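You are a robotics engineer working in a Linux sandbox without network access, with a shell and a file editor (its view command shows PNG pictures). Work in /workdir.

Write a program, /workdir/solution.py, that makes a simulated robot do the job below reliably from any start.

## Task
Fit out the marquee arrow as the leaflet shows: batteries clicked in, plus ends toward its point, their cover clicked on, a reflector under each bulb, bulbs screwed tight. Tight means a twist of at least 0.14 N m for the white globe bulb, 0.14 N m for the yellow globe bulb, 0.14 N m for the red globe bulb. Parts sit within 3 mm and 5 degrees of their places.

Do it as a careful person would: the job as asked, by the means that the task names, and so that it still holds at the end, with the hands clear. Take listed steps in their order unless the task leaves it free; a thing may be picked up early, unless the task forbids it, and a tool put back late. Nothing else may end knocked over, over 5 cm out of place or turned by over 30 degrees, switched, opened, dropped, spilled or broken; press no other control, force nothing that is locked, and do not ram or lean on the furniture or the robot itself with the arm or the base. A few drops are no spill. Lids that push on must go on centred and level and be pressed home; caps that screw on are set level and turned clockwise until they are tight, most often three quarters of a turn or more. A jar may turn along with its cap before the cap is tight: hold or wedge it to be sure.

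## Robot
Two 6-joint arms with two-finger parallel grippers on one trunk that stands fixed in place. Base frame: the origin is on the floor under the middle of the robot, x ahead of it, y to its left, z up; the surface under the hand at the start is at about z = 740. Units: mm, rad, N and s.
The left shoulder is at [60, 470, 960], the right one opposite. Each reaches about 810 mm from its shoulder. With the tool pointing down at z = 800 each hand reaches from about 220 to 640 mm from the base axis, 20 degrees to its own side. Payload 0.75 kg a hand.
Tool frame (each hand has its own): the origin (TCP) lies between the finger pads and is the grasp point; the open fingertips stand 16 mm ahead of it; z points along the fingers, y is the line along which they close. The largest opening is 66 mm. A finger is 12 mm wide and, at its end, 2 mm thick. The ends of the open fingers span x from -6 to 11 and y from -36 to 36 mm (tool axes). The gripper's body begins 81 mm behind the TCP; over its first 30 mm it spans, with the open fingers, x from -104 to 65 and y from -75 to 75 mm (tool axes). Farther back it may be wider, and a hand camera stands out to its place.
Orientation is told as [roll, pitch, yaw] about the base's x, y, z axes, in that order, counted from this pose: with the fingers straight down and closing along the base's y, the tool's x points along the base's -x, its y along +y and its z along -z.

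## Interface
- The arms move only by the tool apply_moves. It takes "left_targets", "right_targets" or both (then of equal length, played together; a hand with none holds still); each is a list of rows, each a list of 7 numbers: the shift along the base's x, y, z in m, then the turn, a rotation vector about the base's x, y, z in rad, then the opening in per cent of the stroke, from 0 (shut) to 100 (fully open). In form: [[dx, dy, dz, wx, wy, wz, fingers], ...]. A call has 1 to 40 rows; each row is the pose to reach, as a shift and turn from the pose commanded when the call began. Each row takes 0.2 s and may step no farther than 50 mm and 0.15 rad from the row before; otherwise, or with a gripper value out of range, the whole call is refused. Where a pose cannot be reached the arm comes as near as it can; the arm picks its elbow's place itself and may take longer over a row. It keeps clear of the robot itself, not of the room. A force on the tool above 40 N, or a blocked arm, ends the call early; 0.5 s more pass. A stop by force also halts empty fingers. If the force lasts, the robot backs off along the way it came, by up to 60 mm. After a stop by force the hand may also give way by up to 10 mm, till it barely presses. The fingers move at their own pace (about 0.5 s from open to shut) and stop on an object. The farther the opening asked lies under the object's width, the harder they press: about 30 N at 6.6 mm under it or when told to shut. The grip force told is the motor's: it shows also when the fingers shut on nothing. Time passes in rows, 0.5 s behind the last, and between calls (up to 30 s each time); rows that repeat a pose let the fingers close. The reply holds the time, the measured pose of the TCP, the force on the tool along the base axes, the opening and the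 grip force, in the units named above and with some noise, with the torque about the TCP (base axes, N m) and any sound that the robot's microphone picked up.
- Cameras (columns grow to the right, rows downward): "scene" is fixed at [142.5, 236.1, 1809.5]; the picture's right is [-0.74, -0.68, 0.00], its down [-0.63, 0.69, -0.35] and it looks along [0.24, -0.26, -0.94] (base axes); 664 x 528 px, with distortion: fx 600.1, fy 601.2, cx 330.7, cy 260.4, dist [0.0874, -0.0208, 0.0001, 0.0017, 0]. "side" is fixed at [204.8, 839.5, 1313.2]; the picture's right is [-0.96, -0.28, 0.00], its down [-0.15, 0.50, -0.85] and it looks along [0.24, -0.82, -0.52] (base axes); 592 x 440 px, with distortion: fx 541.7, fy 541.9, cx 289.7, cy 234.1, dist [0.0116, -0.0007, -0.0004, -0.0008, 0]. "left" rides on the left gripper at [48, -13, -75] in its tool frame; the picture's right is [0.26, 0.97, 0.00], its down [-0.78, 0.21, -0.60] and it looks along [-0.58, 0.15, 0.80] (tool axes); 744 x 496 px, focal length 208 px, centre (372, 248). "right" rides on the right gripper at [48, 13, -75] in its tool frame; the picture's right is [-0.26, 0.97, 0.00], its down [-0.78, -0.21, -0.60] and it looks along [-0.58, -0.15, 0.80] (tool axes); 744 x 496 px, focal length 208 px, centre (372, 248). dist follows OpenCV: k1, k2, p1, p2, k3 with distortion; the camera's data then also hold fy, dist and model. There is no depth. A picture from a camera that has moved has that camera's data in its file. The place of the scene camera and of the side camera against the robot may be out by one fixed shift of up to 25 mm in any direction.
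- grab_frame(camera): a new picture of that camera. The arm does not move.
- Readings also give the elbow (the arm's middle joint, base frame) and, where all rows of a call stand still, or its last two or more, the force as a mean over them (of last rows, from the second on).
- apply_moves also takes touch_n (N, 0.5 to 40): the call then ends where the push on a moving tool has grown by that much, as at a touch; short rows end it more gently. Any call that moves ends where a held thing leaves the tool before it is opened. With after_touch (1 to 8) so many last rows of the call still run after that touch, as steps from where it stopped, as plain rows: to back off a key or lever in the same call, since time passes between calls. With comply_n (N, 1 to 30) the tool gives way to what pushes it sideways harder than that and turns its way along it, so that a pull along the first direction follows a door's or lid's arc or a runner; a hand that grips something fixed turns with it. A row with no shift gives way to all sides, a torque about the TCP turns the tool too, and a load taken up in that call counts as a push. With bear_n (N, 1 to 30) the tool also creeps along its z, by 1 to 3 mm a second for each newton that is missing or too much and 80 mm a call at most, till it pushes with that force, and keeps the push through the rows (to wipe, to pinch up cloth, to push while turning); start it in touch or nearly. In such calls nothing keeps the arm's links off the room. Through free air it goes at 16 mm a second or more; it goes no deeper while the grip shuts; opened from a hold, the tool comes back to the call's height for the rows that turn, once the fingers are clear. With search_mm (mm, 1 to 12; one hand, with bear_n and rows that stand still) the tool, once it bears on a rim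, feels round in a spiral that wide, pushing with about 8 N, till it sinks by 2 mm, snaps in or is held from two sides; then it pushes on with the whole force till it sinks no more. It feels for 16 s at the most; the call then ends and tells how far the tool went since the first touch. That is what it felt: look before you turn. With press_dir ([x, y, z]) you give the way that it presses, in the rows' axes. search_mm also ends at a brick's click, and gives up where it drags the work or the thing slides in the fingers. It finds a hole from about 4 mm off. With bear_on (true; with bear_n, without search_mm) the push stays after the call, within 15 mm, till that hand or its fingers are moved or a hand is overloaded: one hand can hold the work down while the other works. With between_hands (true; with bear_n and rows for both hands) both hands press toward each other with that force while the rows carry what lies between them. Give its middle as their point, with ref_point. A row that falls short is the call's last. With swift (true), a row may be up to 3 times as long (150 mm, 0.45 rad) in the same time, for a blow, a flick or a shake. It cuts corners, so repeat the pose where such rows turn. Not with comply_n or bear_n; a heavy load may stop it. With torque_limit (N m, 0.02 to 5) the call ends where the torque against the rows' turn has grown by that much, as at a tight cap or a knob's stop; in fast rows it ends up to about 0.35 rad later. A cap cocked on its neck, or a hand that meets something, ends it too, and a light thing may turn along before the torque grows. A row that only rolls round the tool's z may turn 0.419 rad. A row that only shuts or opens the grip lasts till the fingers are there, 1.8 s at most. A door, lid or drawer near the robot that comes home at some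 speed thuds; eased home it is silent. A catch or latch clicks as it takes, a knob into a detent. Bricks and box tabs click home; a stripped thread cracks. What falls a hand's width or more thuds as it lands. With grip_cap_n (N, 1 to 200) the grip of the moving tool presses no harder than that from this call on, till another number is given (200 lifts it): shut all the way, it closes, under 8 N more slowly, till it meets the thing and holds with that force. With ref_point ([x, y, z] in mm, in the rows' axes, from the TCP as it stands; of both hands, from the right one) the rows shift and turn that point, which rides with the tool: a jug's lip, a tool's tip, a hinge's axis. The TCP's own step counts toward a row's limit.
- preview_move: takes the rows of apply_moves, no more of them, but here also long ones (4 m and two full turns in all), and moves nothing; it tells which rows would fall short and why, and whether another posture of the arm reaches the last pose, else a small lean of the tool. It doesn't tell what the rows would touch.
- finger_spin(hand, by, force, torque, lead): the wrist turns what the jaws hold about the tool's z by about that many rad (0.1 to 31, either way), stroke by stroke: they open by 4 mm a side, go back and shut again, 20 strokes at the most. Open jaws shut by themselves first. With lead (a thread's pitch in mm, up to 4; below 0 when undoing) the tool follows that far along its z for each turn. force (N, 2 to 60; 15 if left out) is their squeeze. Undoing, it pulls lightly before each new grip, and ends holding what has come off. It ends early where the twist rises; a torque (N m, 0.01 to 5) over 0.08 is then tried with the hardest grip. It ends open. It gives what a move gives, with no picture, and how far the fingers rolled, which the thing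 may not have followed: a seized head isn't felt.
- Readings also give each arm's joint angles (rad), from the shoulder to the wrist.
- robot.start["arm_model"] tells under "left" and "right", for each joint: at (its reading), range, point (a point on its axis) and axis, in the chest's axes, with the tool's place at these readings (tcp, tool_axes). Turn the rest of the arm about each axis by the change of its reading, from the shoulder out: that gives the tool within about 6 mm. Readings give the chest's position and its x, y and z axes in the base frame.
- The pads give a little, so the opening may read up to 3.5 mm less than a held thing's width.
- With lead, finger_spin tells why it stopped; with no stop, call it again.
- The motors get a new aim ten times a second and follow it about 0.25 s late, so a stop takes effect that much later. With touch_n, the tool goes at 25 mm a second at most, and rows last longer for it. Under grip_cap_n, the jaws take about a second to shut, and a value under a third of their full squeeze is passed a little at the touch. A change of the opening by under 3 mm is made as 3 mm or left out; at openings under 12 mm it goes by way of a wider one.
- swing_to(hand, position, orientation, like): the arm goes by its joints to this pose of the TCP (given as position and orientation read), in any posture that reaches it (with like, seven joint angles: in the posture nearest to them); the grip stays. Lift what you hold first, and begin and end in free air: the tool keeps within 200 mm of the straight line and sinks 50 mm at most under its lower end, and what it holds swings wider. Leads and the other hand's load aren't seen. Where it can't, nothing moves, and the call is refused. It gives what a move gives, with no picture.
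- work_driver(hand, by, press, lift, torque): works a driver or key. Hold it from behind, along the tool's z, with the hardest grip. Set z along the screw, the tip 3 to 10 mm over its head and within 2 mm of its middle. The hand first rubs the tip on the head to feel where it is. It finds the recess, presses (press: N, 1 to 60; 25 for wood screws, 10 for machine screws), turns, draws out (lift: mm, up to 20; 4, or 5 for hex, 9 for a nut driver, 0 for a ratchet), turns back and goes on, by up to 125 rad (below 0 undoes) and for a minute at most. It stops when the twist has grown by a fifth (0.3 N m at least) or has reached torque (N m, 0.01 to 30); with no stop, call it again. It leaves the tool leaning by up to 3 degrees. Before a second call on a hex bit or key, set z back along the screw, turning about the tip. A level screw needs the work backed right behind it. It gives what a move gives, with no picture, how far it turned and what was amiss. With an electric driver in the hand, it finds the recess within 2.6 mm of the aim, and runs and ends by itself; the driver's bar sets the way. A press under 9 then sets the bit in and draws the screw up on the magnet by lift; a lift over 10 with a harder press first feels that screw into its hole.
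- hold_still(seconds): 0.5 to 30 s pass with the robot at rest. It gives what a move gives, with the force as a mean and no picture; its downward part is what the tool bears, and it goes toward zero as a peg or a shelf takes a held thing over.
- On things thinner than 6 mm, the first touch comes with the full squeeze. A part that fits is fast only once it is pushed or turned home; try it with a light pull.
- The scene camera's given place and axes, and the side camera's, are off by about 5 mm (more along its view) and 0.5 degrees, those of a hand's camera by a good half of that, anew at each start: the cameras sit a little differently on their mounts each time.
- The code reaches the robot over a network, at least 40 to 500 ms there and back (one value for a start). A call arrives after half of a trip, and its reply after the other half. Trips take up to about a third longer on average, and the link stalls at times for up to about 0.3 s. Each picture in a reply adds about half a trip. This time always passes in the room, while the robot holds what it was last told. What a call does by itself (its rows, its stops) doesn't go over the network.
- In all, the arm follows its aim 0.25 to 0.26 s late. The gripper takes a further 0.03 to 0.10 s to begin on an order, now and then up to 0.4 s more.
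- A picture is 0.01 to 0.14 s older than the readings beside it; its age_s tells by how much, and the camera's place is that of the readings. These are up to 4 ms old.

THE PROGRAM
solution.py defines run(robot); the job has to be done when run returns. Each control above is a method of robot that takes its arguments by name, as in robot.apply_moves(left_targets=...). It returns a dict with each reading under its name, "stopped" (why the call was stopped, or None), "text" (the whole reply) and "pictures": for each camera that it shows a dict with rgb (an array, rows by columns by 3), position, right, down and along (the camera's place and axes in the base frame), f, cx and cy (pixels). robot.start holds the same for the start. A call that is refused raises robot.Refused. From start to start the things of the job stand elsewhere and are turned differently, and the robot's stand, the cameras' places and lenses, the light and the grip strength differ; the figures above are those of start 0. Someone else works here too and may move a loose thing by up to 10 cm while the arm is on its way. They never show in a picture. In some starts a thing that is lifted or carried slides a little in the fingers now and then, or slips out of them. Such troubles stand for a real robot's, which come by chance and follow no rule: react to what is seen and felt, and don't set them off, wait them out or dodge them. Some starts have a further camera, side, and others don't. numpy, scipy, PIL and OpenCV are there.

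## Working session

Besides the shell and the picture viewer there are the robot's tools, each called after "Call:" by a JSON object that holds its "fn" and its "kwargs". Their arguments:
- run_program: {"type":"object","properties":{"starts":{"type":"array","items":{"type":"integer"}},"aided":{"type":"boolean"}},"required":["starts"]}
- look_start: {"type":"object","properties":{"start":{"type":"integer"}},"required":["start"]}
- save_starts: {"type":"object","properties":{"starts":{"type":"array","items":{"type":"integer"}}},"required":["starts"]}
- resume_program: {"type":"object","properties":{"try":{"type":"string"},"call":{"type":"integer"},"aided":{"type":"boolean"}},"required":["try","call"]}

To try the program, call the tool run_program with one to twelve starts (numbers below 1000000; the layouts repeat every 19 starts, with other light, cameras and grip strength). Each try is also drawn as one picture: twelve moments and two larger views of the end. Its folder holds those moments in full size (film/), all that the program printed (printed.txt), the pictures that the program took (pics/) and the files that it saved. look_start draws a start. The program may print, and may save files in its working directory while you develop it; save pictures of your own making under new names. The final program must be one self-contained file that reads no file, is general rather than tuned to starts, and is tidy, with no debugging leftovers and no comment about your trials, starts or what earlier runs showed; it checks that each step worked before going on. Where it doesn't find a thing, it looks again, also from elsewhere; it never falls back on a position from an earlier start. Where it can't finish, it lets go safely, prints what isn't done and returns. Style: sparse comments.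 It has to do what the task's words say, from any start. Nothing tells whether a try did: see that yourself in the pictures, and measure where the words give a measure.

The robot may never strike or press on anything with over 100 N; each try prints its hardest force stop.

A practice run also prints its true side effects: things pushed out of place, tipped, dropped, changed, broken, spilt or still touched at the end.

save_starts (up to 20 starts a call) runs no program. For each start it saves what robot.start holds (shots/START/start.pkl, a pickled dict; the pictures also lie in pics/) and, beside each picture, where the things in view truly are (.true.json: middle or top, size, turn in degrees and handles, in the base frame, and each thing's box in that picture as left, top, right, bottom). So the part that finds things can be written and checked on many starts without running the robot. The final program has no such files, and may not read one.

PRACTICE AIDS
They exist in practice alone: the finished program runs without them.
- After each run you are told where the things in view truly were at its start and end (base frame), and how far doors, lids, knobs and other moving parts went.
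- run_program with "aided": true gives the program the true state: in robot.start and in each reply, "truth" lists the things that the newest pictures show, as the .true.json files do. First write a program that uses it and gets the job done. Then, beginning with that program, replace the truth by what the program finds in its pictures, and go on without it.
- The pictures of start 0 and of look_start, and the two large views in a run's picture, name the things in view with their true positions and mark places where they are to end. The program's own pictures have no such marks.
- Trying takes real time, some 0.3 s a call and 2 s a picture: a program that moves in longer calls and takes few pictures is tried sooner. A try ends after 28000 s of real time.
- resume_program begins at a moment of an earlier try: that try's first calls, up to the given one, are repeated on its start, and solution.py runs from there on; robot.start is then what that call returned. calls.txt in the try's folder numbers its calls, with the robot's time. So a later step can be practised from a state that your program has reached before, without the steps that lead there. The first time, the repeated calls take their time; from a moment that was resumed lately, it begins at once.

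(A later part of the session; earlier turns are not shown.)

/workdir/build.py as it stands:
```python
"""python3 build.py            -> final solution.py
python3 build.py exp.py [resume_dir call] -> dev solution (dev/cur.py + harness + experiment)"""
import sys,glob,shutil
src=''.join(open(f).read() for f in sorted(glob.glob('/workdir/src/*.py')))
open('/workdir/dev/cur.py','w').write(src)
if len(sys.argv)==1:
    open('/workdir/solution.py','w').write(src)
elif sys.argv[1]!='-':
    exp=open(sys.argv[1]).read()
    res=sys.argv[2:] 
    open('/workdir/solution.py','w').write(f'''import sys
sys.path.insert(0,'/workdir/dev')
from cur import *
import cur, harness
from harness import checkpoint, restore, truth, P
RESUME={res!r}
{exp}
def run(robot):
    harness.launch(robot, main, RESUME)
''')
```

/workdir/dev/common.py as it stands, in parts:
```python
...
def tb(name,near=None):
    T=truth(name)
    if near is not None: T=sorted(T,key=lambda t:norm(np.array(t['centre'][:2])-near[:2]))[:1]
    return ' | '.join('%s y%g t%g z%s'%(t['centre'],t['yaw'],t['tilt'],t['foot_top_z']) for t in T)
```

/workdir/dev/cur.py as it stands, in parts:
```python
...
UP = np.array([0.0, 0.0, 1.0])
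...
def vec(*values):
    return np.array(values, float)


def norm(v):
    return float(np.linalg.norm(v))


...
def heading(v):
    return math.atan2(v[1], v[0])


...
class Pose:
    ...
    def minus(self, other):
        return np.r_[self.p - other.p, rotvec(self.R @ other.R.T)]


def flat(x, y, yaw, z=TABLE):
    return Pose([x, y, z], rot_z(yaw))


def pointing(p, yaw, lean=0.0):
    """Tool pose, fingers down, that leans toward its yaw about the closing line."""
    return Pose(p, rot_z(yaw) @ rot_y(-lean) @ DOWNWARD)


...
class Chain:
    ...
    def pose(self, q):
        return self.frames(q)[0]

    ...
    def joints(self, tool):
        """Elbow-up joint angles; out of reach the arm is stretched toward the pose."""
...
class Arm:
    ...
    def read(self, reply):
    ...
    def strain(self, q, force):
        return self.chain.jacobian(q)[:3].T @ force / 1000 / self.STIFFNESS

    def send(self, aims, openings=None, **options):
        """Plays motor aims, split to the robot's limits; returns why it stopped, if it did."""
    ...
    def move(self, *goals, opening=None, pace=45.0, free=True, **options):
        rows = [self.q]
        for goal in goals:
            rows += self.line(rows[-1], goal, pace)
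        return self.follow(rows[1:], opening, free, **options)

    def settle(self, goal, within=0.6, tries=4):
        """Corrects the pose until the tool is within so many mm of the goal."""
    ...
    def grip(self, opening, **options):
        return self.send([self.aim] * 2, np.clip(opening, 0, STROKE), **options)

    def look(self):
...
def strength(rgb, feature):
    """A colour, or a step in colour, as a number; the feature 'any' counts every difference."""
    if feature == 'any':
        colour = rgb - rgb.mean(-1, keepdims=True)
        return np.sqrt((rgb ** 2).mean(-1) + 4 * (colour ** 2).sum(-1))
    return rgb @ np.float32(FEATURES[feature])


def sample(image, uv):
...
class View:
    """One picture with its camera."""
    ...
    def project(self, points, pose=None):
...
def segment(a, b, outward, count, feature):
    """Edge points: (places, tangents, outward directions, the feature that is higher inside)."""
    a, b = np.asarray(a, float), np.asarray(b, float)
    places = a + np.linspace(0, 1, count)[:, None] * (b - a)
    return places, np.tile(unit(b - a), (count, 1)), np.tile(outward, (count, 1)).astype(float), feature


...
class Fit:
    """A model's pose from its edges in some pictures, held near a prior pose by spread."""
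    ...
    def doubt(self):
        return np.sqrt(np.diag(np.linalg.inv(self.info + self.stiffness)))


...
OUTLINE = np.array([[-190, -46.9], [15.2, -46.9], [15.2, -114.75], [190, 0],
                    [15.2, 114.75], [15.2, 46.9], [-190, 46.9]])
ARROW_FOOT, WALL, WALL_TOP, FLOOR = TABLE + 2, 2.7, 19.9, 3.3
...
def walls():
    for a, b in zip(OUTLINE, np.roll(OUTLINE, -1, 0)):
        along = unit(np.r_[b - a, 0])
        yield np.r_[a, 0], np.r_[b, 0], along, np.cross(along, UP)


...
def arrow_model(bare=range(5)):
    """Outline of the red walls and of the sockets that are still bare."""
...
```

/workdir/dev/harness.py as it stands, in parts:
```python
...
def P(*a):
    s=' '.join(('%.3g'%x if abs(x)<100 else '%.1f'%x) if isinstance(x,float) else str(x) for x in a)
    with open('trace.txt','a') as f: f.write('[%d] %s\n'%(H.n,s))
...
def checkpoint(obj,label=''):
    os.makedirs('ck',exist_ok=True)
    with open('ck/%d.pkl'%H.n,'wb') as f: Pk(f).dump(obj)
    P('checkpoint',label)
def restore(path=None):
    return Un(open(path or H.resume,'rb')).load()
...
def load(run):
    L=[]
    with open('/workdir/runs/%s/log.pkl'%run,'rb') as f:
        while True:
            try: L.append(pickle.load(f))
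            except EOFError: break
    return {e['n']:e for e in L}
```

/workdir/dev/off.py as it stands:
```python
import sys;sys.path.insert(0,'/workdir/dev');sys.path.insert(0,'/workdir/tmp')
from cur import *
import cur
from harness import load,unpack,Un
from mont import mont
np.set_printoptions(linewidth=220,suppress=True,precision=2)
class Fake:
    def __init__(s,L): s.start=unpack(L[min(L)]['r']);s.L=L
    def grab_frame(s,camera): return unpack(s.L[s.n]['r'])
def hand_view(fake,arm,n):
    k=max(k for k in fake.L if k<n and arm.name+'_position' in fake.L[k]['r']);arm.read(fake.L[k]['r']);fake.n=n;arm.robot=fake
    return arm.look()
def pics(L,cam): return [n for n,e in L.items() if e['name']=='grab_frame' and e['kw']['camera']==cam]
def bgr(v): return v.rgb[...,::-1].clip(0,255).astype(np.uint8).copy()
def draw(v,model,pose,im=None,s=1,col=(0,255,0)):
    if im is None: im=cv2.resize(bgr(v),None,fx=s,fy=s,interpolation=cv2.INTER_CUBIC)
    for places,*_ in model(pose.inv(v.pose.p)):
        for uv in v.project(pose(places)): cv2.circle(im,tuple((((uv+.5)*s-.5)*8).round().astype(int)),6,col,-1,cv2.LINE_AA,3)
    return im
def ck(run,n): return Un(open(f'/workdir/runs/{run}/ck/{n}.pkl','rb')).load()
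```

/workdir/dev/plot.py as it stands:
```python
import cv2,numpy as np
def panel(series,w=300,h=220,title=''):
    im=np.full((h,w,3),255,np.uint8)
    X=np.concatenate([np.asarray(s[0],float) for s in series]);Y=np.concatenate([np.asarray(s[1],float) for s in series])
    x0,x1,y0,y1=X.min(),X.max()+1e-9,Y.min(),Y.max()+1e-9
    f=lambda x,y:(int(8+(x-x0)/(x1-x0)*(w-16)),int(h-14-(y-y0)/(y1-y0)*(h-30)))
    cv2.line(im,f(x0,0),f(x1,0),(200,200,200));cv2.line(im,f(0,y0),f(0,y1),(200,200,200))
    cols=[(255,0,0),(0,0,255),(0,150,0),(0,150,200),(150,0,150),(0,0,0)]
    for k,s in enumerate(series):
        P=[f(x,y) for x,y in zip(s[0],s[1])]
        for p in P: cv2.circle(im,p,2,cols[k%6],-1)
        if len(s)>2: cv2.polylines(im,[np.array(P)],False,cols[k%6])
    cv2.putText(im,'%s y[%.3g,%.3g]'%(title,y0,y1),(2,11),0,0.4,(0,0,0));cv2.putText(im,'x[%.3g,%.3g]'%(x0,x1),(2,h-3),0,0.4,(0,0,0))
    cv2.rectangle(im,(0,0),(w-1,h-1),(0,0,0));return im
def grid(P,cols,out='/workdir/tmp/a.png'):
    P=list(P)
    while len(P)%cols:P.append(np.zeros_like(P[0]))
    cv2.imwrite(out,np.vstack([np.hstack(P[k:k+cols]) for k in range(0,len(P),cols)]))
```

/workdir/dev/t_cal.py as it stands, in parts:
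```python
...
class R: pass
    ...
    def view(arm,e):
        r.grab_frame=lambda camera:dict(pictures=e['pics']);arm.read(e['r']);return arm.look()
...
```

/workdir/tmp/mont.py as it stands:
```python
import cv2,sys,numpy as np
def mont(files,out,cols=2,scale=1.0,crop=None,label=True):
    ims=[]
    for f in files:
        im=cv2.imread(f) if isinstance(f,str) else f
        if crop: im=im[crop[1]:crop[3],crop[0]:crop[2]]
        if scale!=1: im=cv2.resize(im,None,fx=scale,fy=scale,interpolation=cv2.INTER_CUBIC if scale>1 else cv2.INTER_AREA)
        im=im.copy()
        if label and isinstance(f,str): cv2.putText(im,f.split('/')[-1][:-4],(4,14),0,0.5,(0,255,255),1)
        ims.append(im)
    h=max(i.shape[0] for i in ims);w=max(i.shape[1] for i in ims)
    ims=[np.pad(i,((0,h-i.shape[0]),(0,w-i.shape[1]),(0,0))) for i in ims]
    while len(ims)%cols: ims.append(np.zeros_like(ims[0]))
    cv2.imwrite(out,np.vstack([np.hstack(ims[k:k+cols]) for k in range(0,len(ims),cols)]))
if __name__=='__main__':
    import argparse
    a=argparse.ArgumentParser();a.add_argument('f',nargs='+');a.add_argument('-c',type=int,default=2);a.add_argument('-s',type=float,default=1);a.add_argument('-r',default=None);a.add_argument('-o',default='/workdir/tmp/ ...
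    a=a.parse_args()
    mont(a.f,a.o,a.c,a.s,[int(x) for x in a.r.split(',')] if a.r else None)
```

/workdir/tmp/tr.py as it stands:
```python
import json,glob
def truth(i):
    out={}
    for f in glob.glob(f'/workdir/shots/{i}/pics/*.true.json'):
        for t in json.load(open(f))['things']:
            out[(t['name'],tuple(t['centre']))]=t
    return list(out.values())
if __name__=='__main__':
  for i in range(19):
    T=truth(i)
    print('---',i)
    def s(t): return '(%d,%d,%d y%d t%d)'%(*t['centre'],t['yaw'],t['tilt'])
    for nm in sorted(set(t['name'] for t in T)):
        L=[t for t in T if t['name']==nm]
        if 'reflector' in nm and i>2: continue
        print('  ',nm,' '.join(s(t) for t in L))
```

```bash
cd /workdir; cat > dev/e7.py <<'E'
exec(open('/workdir/dev/common.py').read())
def main(robot):
    arms,cal,A,H,C,az=restore();L,R=arms
    st=dict(z=6.6)
    def tool(a,dz=0): return pointing(C+UP*(dz+st['z'])-pointing([0,0,0],az-a).R@H.p,az-a)
    def show(l,a): R.look();P(l,'%.2f'%a,'z %.1f'%(R.tool(H.p)-C)[2],'e',(R.tool.minus(tool(a))*[1,1,1,1e3,1e3,1e3]).round(1)[[0,1,5]],'Fz',R.force[2],'Tz',R.torque[2],'lag %.0f'%((R.aim-R.q)[5]*1e3),tb('yellow',C),'A',tb('arrow')[:28])
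    def turn(a,b,F,step=.7,lim=0.2):
        while a<b:
            rows=[R.chain.joints(tool(a+d,0)) for d in np.linspace(0,step,8)[1:]];a+=step
            aims,_=R.aims(rows)
            s=R.send([m+R.strain(q,-UP*F) for m,q in zip(aims,rows)],torque_limit=lim);show('turn',a)
            st['z']=(R.tool(H.p)-C)[2]
            if s: break
        return a,s
    for k in range(4):
        R.move(tool(2.7),free=False)
        R.grip(50);R.move(tool(-2.2));R.settle(tool(-2.2));show('back',-2.2)
        R.grip(0,grip_cap_n=15);show('grip',-2.2)
        checkpoint((arms,cal,A,H,C,az,st))
        a,s=turn(-2.2,2.6,3)
        if s: break
    checkpoint((arms,cal,A,H,C,az,st))
    for k in range(8):
        R.send([R.aim+vec(0,0,0,0,0,.015)]*2);show('more',az-heading(-R.tool.R[:,0]))
E
python3 build.py dev/e7.py 014_start4 88
```

```text
(no output)
```

Call:
{"fn": "resume_program", "kwargs": {"try": "014_start4", "call": 88, "aided": true}}

```text
start 4: the program ran to its end; ended at 302 s after 104 calls; force stops 0; side effects: al bulb3 is still touched; picture: runs/015_start4/film.png
truly, at the start (base frame, mm): red marquee arrow middle [413.0, -20.0, 752.0], turned -90.0 degrees; silver reflector middle [366.0, 392.0, 752.0], turned 90.0 degrees; silver reflector middle [365.0, 314.0, 752.0], turned 90.0 degrees; silver reflector middle [365.0, 236.0, 752.0], turned 90.0 degrees; silver reflector middle [498.0, 343.0, 752.0], turned -150.0 degrees; silver reflector middle [460.0, 271.0, 752.0], turned 90.0 degrees; green battery middle [281.0, 384.0, 751.0], turned -90.0 degrees; green battery middle [280.0, 314.0, 751.0], turned 90.0 degrees; green battery middle [280.0, 244.0, 751.0], turned -90.0 degrees; battery cover middle [317.0, -327.0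, 754.0], turned -80.0 degrees; white globe bulb middle [388.0, -395.0, 775.0], turned 90.0 degrees; white globe bulb middle [550.0, -263.0, 755.0], turned 94.0 degrees; yellow globe bulb middle [478.0, -429.0, 775.0], turned 90.0 degrees; yellow globe bulb middle [388.0, -315.0, 775.0], turned 90.0 degrees; red globe bulb middle [627.0, -331.0, 762.0], turned 160.0 degrees; bulb tray middle [388.0, -355.0, 749.0], turned -90.0 degrees
truly, at the end (base frame, mm): red marquee arrow middle [411.0, -20.0, 752.0], turned -93.0 degrees; silver reflector middle [366.0, 392.0, 752.0], turned 90.0 degrees; silver reflector middle [365.0, 314.0, 752.0], turned 90.0 degrees; silver reflector middle [365.0, 236.0, 752.0], turned 90.0 degrees; silver reflector middle [498.0, 343.0, 752.0], turned -150.0 degrees; silver reflector middle [460.0, 271.0, 752.0], turned 90.0 degrees; green battery middle [281.0, 384.0, 751.0], turned -90.0 degrees; green battery middle [280.0, 314.0, 751.0], turned 90.0 degrees; green battery middle [280.0, 244.0, 751.0], turned -90.0 degrees; battery cover middle [317.0, -327.0, 754.0], turned -80.0 degrees; white globe bulb middle [388.0, -395.0, 775.0], turned 90.0 degrees; white globe bulb middle [550.0, -263.0, 755.0], turned 94.0 degrees; yellow globe bulb middle [478.0, -429.0, 775.0], turned 90.0 degrees; yellow globe bulb middle [453.0, -78.0, 781.0], turned -129.0 degrees; red globe bulb middle [627.0, -331.0, 762.0], turned 160.0 degrees; marquee arrow leaflet middle [739.0, -53.0, 873.0], turned -99.0 degrees
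```

```bash
cd /workdir; ./trc 015
```

```text
[97] back -2.20 z 6.5 e [-0.9 -0.9 4.6] Fz -0.2 Tz -0.07 lag 1 [458, -76, 788] y-47 t0 z[759, 817] A [413, -20, 752] y-90 t
[99] grip -2.20 z 6.8 e [-1.1 -0.5 4.6] Fz 0.2 Tz -0.05 lag 1 [457, -76, 788] y-47 t0 z[759, 817] A [413, -20, 753] y-90 t
[99] checkpoint 
[101] turn -1.50 z 6.0 e [-1.3 -0.4 9.2] Fz 1.8 Tz 0.1 lag 14 [457, -76, 787] y-87 t0 z[758, 816] A [413, -20, 752] y-90 t
[103] turn -0.80 z 6.0 e [-1.1 -0.1 2.8] Fz 1.2 Tz 0.08 lag 11 [457, -76, 787] y-127 t0 z[758, 816] A [413, -20, 752] y-90 t
[105] turn -0.10 z 5.5 e [-1. 0.3 3.3] Fz 3.3 Tz 0.09 lag 9 [457, -76, 787] y-167 t0 z[758, 816] A [413, -20, 752] y-90 t
[107] turn 0.60 z 5.2 e [-0.8 0.2 0.1] Fz -0.6 Tz 0.1 lag 7 [457, -76, 786] y153 t0 z[757, 815] A [413, -20, 752] y-90 t
[109] turn 1.30 z 4.7 e [-0.4 0. -0.1] Fz -1.3 Tz 0.12 lag 8 [457, -76, 786] y113 t0 z[757, 815] A [413, -20, 752] y-90 t
[111] turn 2.00 z 4.3 e [-0.4 -0.3 2.6] Fz -0.5 Tz 0.12 lag 11 [457, -76, 786] y73 t0 z[757, 815] A [413, -20, 752] y-90 t
[113] turn 2.70 z 4.4 e [-1.2 -1.1 0.2] Fz -4.1 Tz 0.12 lag 7 [457, -77, 785] y32 t0 z[756, 814] A [412, -20, 753] y-90 t
[122] back -2.20 z 4.4 e [-0.1 -0.3 4.] Fz -2.9 Tz -0.06 lag -3 [457, -77, 785] y32 t0 z[756, 814] A [412, -20, 752] y-90 t
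[124] grip -2.20 z 4.6 e [-0.5 -1.6 4.8] Fz -0.8 Tz 0.04 lag 4 [456, -77, 785] y33 t0 z[756, 814] A [411, -20, 753] y-91 t
[124] checkpoint 
[126] turn -1.50 z 3.9 e [-1.3 -2.7 2.8] Fz 4.8 Tz 0.08 lag 9 [456, -77, 785] y-8 t0 z[756, 814] A [412, -20, 752] y-91 t
[128] turn -0.80 z 3.9 e [-2.4 -2.6 4.3] Fz 5.3 Tz 0.12 lag 12 [456, -77, 785] y-47 t0 z[756, 814] A [412, -20, 752] y-91 t
[130] turn -0.10 z 3.2 e [-2.5 -1. 7.4] Fz 6.3 Tz 0.08 lag 12 [457, -76, 784] y-87 t0 z[755, 813] A [412, -20, 752] y-90 t
[132] turn 0.60 z 2.7 e [-2.7 -0. 10.2] Fz 1.4 Tz 0.12 lag 14 [457, -76, 784] y-127 t0 z[755, 813] A [412, -20, 752] y-90 t
[134] turn 1.30 z 2.5 e [-2.1 1.1 4.] Fz 1.2 Tz 0.09 lag 6 [457, -76, 784] y-167 t0 z[755, 813] A [412, -20, 752] y-90 t
[136] turn 2.00 z 2.3 e [-1.3 1.2 4.7] Fz -1.1 Tz 0.08 lag 10 [457, -76, 783] y153 t0 z[754, 812] A [412, -20, 752] y-90 t
[138] turn 2.70 z 1.8 e [-1.3 0.1 10.7] Fz 0.2 Tz 0.1 lag 14 [456, -77, 783] y113 t0 z[754, 812] A [411, -21, 752] y-91 t
[147] back -2.20 z 2.4 e [0.5 -0.8 0.8] Fz -2.4 Tz -0.11 lag -0 [456, -77, 783] y113 t0 z[754, 812] A [411, -21, 752] y-91 t
[149] grip -2.20 z 2.1 e [0.3 -2.3 0.7] Fz -0.4 Tz -0.06 lag 1 [456, -77, 783] y113 t0 z[754, 812] A [411, -21, 752] y-91 t
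[149] checkpoint 
[151] turn -1.50 z 1.6 e [-0.8 -3.6 -4.9] Fz 6 Tz 0.09 lag 6 [456, -77, 783] y72 t0 z[754, 812] A [411, -21, 752] y-91 t
[153] turn -0.80 z 1.3 e [-2.5 -3.6 -4.] Fz 7 Tz 0.09 lag 6 [456, -77, 782] y32 t0 z[753, 811] A [412, -21, 752] y-91 t
[155] turn -0.10 z 0.8 e [-3.2 -2.2 1.6] Fz 6.3 Tz 0.1 lag 12 [457, -76, 782] y-8 t0 z[753, 811] A [412, -20, 752] y-90 t
[157] turn 0.60 z 0.5 e [-2.8 0.2 -1.1] Fz 0.4 Tz 0.06 lag 6 [458, -76, 782] y-48 t0 z[753, 811] A [413, -20, 752] y-90 t
[159] turn 1.30 z 0.1 e [-2.4 1.2 2.] Fz 0.6 Tz 0.09 lag 6 [458, -77, 781] y-88 t0 z[752, 810] A [413, -20, 752] y-90 t
[161] turn 2.00 z -0.4 e [-0.7 1.9 17.3] Fz -0.2 Tz 0.42 lag 21 [458, -77, 781] y-127 t0 z[752, 810] A [413, -20, 752] y-90 t
[163] turn 2.70 z -1.8 e [-4.6 -0.7 14.1] Fz -0.5 Tz 0.44 lag 16 [452, -79, 781] y-130 t0 z[752, 810] A [410, -21, 752] y-93 t
[172] back -2.20 z -2.9 e [0.2 -1. 1.3] Fz 1.6 Tz 0.08 lag 11 [453, -79, 781] y-130 t0 z[752, 810] A [411, -21, 752] y-93 t
[174] grip -2.20 z -3.8 e [-0.4 -3.3 -3.9] Fz 7 Tz 0.14 lag 7 [453, -78, 781] y-129 t0 z[752, 810] A [411, -20, 752] y-93 t
[174] checkpoint 
[175] stopped: stopped in row 4 (right hand): the torque grew by the amount asked; the commanded pose is now the measured one
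[176] turn -1.50 z -4.9 e [-1.1 -5.6 422.] Fz -0.7 Tz -0.31 lag 5 [453, -78, 781] y-129 t0 z[752, 810] A [411, -20, 752] y-93 t
[176] checkpoint 
[178] more -1.92 z -4.9 e [-0.4 -5. 0.6] Fz -1.1 Tz -0.06 lag 20 [453, -78, 781] y-129 t0 z[752, 810] A [411, -20, 752] y-93 t
[180] more -1.91 z -4.7 e [-0.3 -4.8 1.4] Fz -0.7 Tz 0.28 lag 27 [453, -78, 781] y-129 t0 z[752, 810] A [411, -20, 752] y-93 t
[182] more -1.91 z -4.8 e [-0.4 -5. 1.4] Fz -0.1 Tz 0.38 lag 33 [453, -78, 781] y-129 t0 z[752, 810] A [411, -20, 752] y-93 t
[184] more -1.88 z -4.5 e [-0.7 -5. 2.1] Fz -0.2 Tz 0.39 lag 25 [453, -78, 781] y-129 t0 z[752, 810] A [411, -20, 752] y-93 t
[186] more -1.87 z -4.8 e [-1. -4.8 1.1] Fz -1.4 Tz 0.35 lag 31 [453, -78, 781] y-129 t0 z[752, 810] A [411, -20, 752] y-93 t
[188] more -1.86 z -4.8 e [-1. -5. 2.] Fz -1.3 Tz 0.42 lag 34 [453, -78, 781] y-129 t0 z[752, 810] A [411, -20, 752] y-93 t
[190] more -1.84 z -4.8 e [-0.8 -5.2 1.7] Fz 2.6 Tz 0.4 lag 32 [453, -78, 781] y-129 t0 z[752, 810] A [411, -20, 752] y-93 t
[192] more -1.83 z -4.6 e [-1.1 -5.2 1.7] Fz -1.6 Tz 0.41 lag 31 [453, -78, 781] y-129 t0 z[752, 810] A [411, -20, 752] y-93 t
[192] end; real 134 s cpu 3 s
```

```bash
cd /workdir
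./py tmp/mont.py $(for i in 1 2 6 8 9 10 11 13 15; do echo shots/$i/pics/000_scene.png; done) -c 3 -s 0.8 -o tmp/m.png
cat > tmp/a.py <<'E'
from tr import truth
import json,glob
for i in range(19):
    N={}
    for f in glob.glob(f'/workdir/shots/{i}/pics/*.true.json'):
        for t in json.load(open(f))['things']:
            if not any(k in t['name'] for k in ('globe','battery','silver')): N[t['name']]=t
    c=json.load(open(f'/workdir/shots/{i}/pics/000_scene.json'))
    print(i,[round(x) for x in c['position']],'; '.join('%s %s %s y%d t%d'%(n[-12:],[int(x) for x in t['centre']],[int(x) for x in t['size']],t['yaw'],t['tilt']) for n,t in N.items() if 'red' not in n))
E
./py tmp/a.py
```

```text
0 [142, 236, 1810] bulb tray [488, -355, 749] [230, 280, 19] y-90 t0
1 [521, 235, 1854] flector tray [388, 365, 746] [230, 320, 13] y-90 t0
2 [276, 301, 1820] bulb tray [446, -353, 749] [230, 280, 19] y-89 t0
3 [-92, -108, 2141] flector tray [451, 341, 746] [230, 320, 13] y-100 t0
4 [203, 129, 1869] bulb tray [388, -355, 749] [230, 280, 19] y-90 t0
5 [70, -286, 2119] flector tray [388, 315, 746] [230, 320, 13] y-90 t0
6 [487, 223, 1839] flector tray [442, 415, 746] [230, 320, 13] y-84 t0
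7 [598, 190, 1868] flector tray [393, 375, 746] [230, 320, 13] y-92 t0
8 [673, 87, 1789] flector tray [450, 253, 746] [230, 320, 13] y-86 t0
9 [182, -150, 2184] bulb tray [498, -402, 749] [230, 280, 19] y-91 t0
10 [530, 230, 1878] flector tray [538, 365, 746] [230, 320, 13] y-90 t0
11 [488, -48, 2185] bulb tray [490, -308, 749] [230, 280, 19] y-89 t0
12 [677, 140, 1808] flector tray [444, 398, 746] [230, 320, 13] y-91 t0
13 [759, -104, 1796] bulb tray [486, -460, 749] [230, 280, 19] y-91 t0
14 [265, 281, 1829] flector tray [443, 343, 746] [230, 320, 13] y-96 t0
15 [546, 8, 1843] bulb tray [488, -305, 749] [230, 280, 19] y-90 t0
16 [207, 129, 1847] bulb tray [438, -255, 749] [230, 280, 19] y-90 t0
17 [424, 167, 2226] flector tray [396, 383, 746] [230, 320, 13] y-93 t0
18 [642, -42, 2194] bulb tray [388, -405, 749] [230, 280, 19] y-90 t0
```

View /workdir/tmp/m.png

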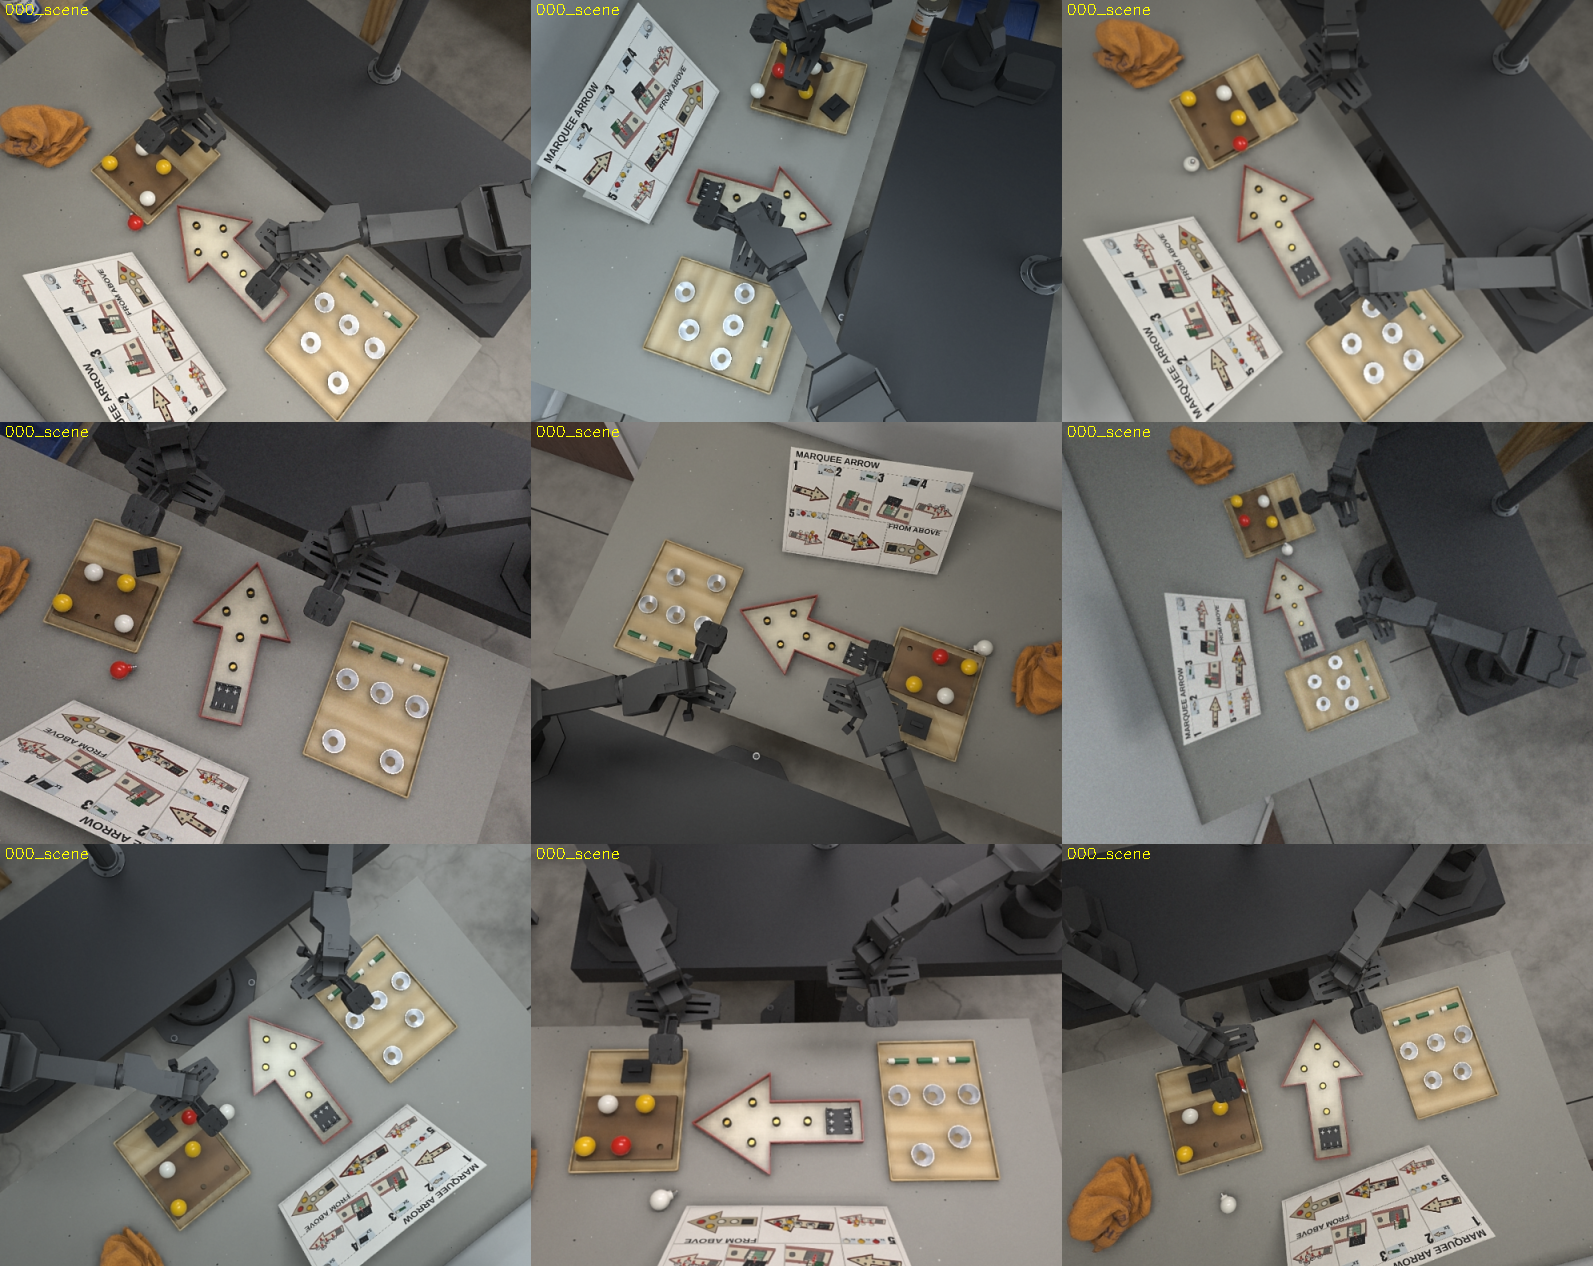

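```bash
cd /workdir; cat tmp/tr.py; cat > src/e_survey.py <<'E'


# -------------------------------------------------------------- the survey

PIXEL = 2.0
GRID = np.stack(np.meshgrid(np.arange(60, 900, PIXEL), np.arange(-760, 760, PIXEL), indexing='ij'), -1)


def lifted(xy, z):
    xy = np.asarray(xy, float)
    return np.concatenate([xy, np.full(xy.shape[:-1] + (1,), z)], -1)


def from_above(view, z):
    """The picture laid on a level plane, and where it is valid."""
    uv = view.project(lifted(GRID, z))
    ahead = (lifted(GRID, z) - view.pose.p) @ view.pose.R[:, 2] > 1
    return sample(view.rgb, uv), (sample(view.hidden, uv) == 0) & ahead


def stencil(layers, yaw, radius):
    """A filter that takes a weighted mean over each of some regions: (weight, test of x and y)."""
    steps = np.arange(-int(radius / PIXEL), int(radius / PIXEL) + 1) * PIXEL
    x, y = np.meshgrid(steps, steps, indexing='ij')
    x, y = x * math.cos(yaw) + y * math.sin(yaw), y * math.cos(yaw) - x * math.sin(yaw)
    return np.float32(sum(weight * test(x, y) / test(x, y).sum() for weight, test in layers))


def match(terms, yaws, radius):
    """The best score over yaws, at each place, of (map, layers) terms; and that yaw."""
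    best, turn = np.full(GRID.shape[:2], -9, np.float32), np.zeros(GRID.shape[:2])
    for yaw in yaws:
        score = sum(cv2.filter2D(np.float32(image), -1, stencil(layers, yaw, radius), borderType=cv2.BORDER_CONSTANT)
                    for image, layers in terms)
        turn[score > best] = yaw
        best = np.maximum(best, score)
    return best, turn


def peaks(score, turn, z, least, apart, most):
    score, found = score.copy(), []
    while len(found) < most and score.max() > least:
        k = np.unravel_index(np.argmax(score), score.shape)
        found.append((float(score[k]), flat(*GRID[k], turn[k], z)))
        score[np.linalg.norm(GRID - GRID[k], axis=-1) < apart] = -9
    return found


def depth_inside(polygon, xy):
    """Distance from a polygon's edge, below zero outside."""
    xy = np.asarray(xy, float)[..., :2]
    nearest, inside = np.full(xy.shape[:-1], np.inf), np.zeros(xy.shape[:-1], bool)
    for a, b in zip(polygon[:, :2], np.roll(polygon[:, :2], -1, 0)):
        d, e = xy - a, b - a
        t = np.clip(d @ e / (e @ e), 0, 1)
        nearest = np.minimum(nearest, np.hypot(d[..., 0] - t * e[0], d[..., 1] - t * e[1]))
        crosses = (a[1] > xy[..., 1]) != (b[1] > xy[..., 1])
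        inside ^= crosses & ((d[..., 0] * e[1] - d[..., 1] * e[0]) * e[1] < 0)
    return np.where(inside, nearest, -nearest)


def find_arrow(view, bare=range(5)):
    """The arrow's pose as this view has it, or None."""
    image, valid = from_above(view, ARROW_FOOT + 12)
    red = np.clip(strength(image, 'red') / (image.mean(-1) + 20) * 4 - 0.3, 0, 1) * valid
    red = cv2.GaussianBlur(red, (0, 0), 1.5)
    steps = np.arange(-210, 211, 1.0)
    depth = np.float32(depth_inside(OUTLINE, np.stack(np.meshgrid(steps, steps, indexing='ij'), -1)))

    def band(low, high):
        return lambda x, y: np.abs(sample(depth, np.stack([y, x], -1) + 210) - (low + high) / 2) < (high - low) / 2

    layers = [(1, band(-2, 5)), (-1, band(14, 30))]
    found = peaks(*match([(red, layers)], np.radians(np.arange(0, 360, 3)), 205), ARROW_FOOT, 0.08, 60, 2)
    fits = [Fit([view], arrow_model(bare), pose, [8, 8, 15, 0.01, 0.01, 0.05], (6, 4, 3, 2)) for _, pose in found]
    return max((fit for fit in fits if fit.score > 0.35), key=lambda fit: fit.count, default=None)
E
python3 build.py -; cat > dev/shots.py <<'E'
from off import *
import pickle,json,time
from tr import truth
def shot(i,cam='scene'): return View(pickle.load(open(f'/workdir/shots/{i}/start.pkl','rb'))['pictures'][cam])
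def tarrow(i):
    t=[t for t in truth(i) if 'red marquee' in t['name']][0];return flat(*t['centre'][:2],np.radians(t['yaw']),ARROW_FOOT)
E
cat > tmp/a.py <<'E'
from shots import *
for i in range(19):
    v=shot(i);t=time.time();f=find_arrow(v);print(i,'%.1f'%(time.time()-t),f and (f.pose.minus(tarrow(i))*[1,1,1,57,57,57],round(f.score,2),f.doubt[:3]))
E
./py tmp/a.py
```

```text
import json,glob
def truth(i):
    out={}
    for f in glob.glob(f'/workdir/shots/{i}/pics/*.true.json'):
        for t in json.load(open(f))['things']:
            out[(t['name'],tuple(t['centre']))]=t
    return list(out.values())
if __name__=='__main__':
  for i in range(19):
    T=truth(i)
    print('---',i)
    def s(t): return '(%d,%d,%d y%d t%d)'%(*t['centre'],t['yaw'],t['tilt'])
    for nm in sorted(set(t['name'] for t in T)):
        L=[t for t in T if t['name']==nm]
        if 'reflector' in nm and i>2: continue
        print('  ',nm,' '.join(s(t) for t in L))
0 1.7 (array([ 5.37,  2.16, -2.8 ,  0.14,  0.07, -0.37]), 0.5, array([0.7 , 0.44, 1.75]))
1 1.7 (array([ 5.3 , 11.12, 31.61,  0.29, -0.4 ,  0.72]), 0.71, array([0.2 , 0.43, 1.75]))
2 1.7 (array([ 2.91,  5.87, 21.07, -0.15, -0.11,  0.42]), 0.62, array([0.26, 0.52, 1.71]))
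3 1.8 (array([-10.47,   0.25,  24.48,  -0.22,  -0.21,  -0.16]), 0.73, array([0.78, 0.25, 1.84]))
4 1.7 (array([-11.69,  15.3 ,  12.6 ,   0.17,   0.16,   0.08]), 0.56, array([0.44, 0.3 , 1.81]))
5 1.6 (array([-1.69,  6.9 , 18.31, -0.25,  0.01, -0.59]), 0.53, array([0.7 , 0.54, 2.58]))
6 1.7 (array([-5.21, -2.87, 24.21,  0.58,  0.35, -0.5 ]), 0.77, array([0.16, 0.36, 1.56]))
7 1.6 (array([10.35,  1.39, 25.35,  0.19, -0.28, -0.86]), 0.72, array([0.34, 0.35, 1.77]))
8 1.6 (array([-4.94, -4.56, 25.89,  0.49,  0.08, -0.16]), 0.76, array([0.3 , 0.23, 1.11]))
9 1.7 (array([-7.13,  9.12, 27.57,  0.13,  0.07, -0.07]), 0.77, array([0.75, 0.38, 2.8 ]))
10 1.6 (array([ 6.68, -1.31,  9.01,  0.13,  0.18, -0.  ]), 0.55, array([0.25, 0.65, 2.79]))
11 1.7 (array([-5.95, -1.79, 11.  , -0.47, -0.35,  0.26]), 0.69, array([0.21, 0.27, 2.1 ]))
12 1.7 (array([ 4.38,  4.14, 13.64, -0.21, -0.13,  0.23]), 0.79, array([0.3 , 0.19, 1.22]))
13 1.7 (array([19.42, -5.87, 27.2 , -0.36, -0.01, -0.37]), 0.84, array([0.25, 0.15, 0.93]))
14 1.7 (array([ -8.98, -14.73,  11.46,  -0.31,   0.15,   0.5 ]), 0.81, array([0.25, 0.45, 1.34]))
15 1.8 (array([-2.01, -2.27, 24.09,  0.06, -0.05,  0.88]), 0.7, array([0.21, 0.18, 1.43]))
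16 1.8 (array([-3.13,  3.64, 19.5 , -0.05,  0.22, -0.21]), 0.63, array([0.44, 0.21, 1.56]))
17 1.8 (array([ 6.7 , -8.19, 22.  ,  0.37,  0.08, -0.89]), 0.67, array([0.15, 0.4 , 2.77]))
18 1.6 (array([  3.  , -10.58,  29.73,  -0.01,  -0.77,   0.23]), 0.71, array([0.33, 0.25, 2.07]))
```

```bash
cd /workdir; cat >> dev/shots.py <<'E'
def reg(i):
    import os
    f=f'/workdir/tmp/reg{i}.pkl'
    v=shot(i)
    if not os.path.exists(f): pickle.dump(tarrow(i)*find_arrow(v).pose.inv*v.pose,open(f,'wb'))
    v.pose=pickle.load(open(f,'rb'));return v
E
cat > tmp/a.py <<'E'
from shots import *
from plot import *
S={};ims=[]
for i in range(19):
    v=reg(i);A=tarrow(i)
    ring=np.vstack([segment(a+out*22,b+out*22,out,12,'')[0] for a,b,_,out in walls()])
    ref=np.median(sample(v.rgb,v.project(A(ring))),0)
    def add(k,pts):
        c=sample(v.rgb,v.project(np.array(pts,float)))/ref
        c=np.median(c,0);S.setdefault(k,[]).append([np.log(c[0]/c[1]),np.log(c[2]/c[1]),np.log(c.mean())])
    print(i,ref,end='; ')
    add('floor',A(np.array([[x,y,3.3] for x in(-30,30,80) for y in(-20,20)])))
    for t in json.load(open(f'/workdir/shots/{i}/pics/000_scene.true.json'))['things']:
        p=np.array(t['centre']);n=t['name'];T=flat(*p[:2],np.radians(t['yaw']),p[2])
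        if 'globe' in n and t['tilt']<5: add(n,arc(p+9*UP,11,ROUND,'')[0])
        if n=='silver reflector': add(n,arc(p+4*UP,18,ROUND,'')[0])
        if n=='green battery': add('bat-',T([[x,0,3] for x in(-18,-12,-6)]));add('bat+',T([[x,0,3] for x in(13,16,19)]))
        if 'cover' in n: add(n,arc(p,20,ROUND,'')[0])
        if 'flector tray' in n: add('wood',T([[x,y,-2] for x in(-100,0,100) for y in(-140,-70,70,140)]))
        if 'bulb tray' in n:
            add('rack',T([[x,y,10] for x in(-70,0,70) for y in(20,60,110)]))
            g=np.stack(np.meshgrid(np.arange(-130,130,.8),np.arange(-160,160,.8),indexing='ij'),-1)
            if i in(9,13,18,16): ims.append(sample(v.rgb,v.project(T(lifted(g,8))))[...,::-1].astype(np.uint8))
print()
for k,a in S.items(): a=np.array(a);print(k,len(a),'10%',np.percentile(a,10,0),'med',np.median(a,0),'90%',np.percentile(a,90,0))
cv2.imwrite('tmp/m.png',np.hstack(ims))
E
./py tmp/a.py
```

```text
0 [123.82 124.15 118.23]; 1 [135.54 131.02 123.27]; 2 [120.03 126.46 126.19]; 3 [115.96 112.75 110.78]; 4 [118.79 119.16 117.05]; 5 [119.24 112.2  111.21]; 6 [134.52 131.46 125.07]; 7 [131.   128.49 123.07]; 8 [118.36 112.81 110.01]; 9 [116.44 112.58 104.58]; 10 [115.35 115.94 112.38]; 11 [129.32 133.26 130.75]; 12 [137.02 136.45 131.18]; 13 [149.41 143.45 138.25]; 14 [134.39 133.16 126.85]; 15 [132.61 128.61 120.91]; 16 [106.46 105.44 104.96]; 17 [128.54 125.99 119.54]; 18 [121.72 117.02 112.46]; 
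floor 19 10% [-0.   -0.08  0.32] med [ 0.01 -0.06  0.46] 90% [ 0.02 -0.03  0.51]
silver reflector 95 10% [-0.05  0.03  0.14] med [-0.03  0.06  0.43] 90% [-0.01  0.06  0.6 ]
bat- 57 10% [-0.57 -0.3  -0.53] med [-0.46 -0.25 -0.34] 90% [-0.38 -0.2  -0.21]
bat+ 57 10% [-0.04 -0.04  0.21] med [-0.01 -0.02  0.54] 90% [0.   0.02 0.62]
battery cover 19 10% [-0.08  0.05 -1.25] med [-0.04  0.06 -1.13] 90% [-0.02  0.08 -0.86]
white globe bulb 24 10% [-0.05 -0.02 -0.28] med [-0.01 -0.    0.48] 90% [-0.    0.03  0.57]
yellow globe bulb 38 10% [ 0.17 -1.97 -0.22] med [ 0.21 -1.8   0.02] 90% [ 0.22 -0.92  0.09]
red globe bulb 11 10% [ 1.39 -0.21 -0.48] med [ 1.43 -0.16 -0.39] 90% [ 1.46 -0.13 -0.35]
rack 9 10% [ 0.18 -0.31 -0.57] med [ 0.2  -0.25 -0.49] 90% [ 0.24 -0.23 -0.37]
wood 10 10% [ 0.07 -0.25  0.19] med [ 0.09 -0.18  0.26] 90% [ 0.1  -0.17  0.3 ]
```

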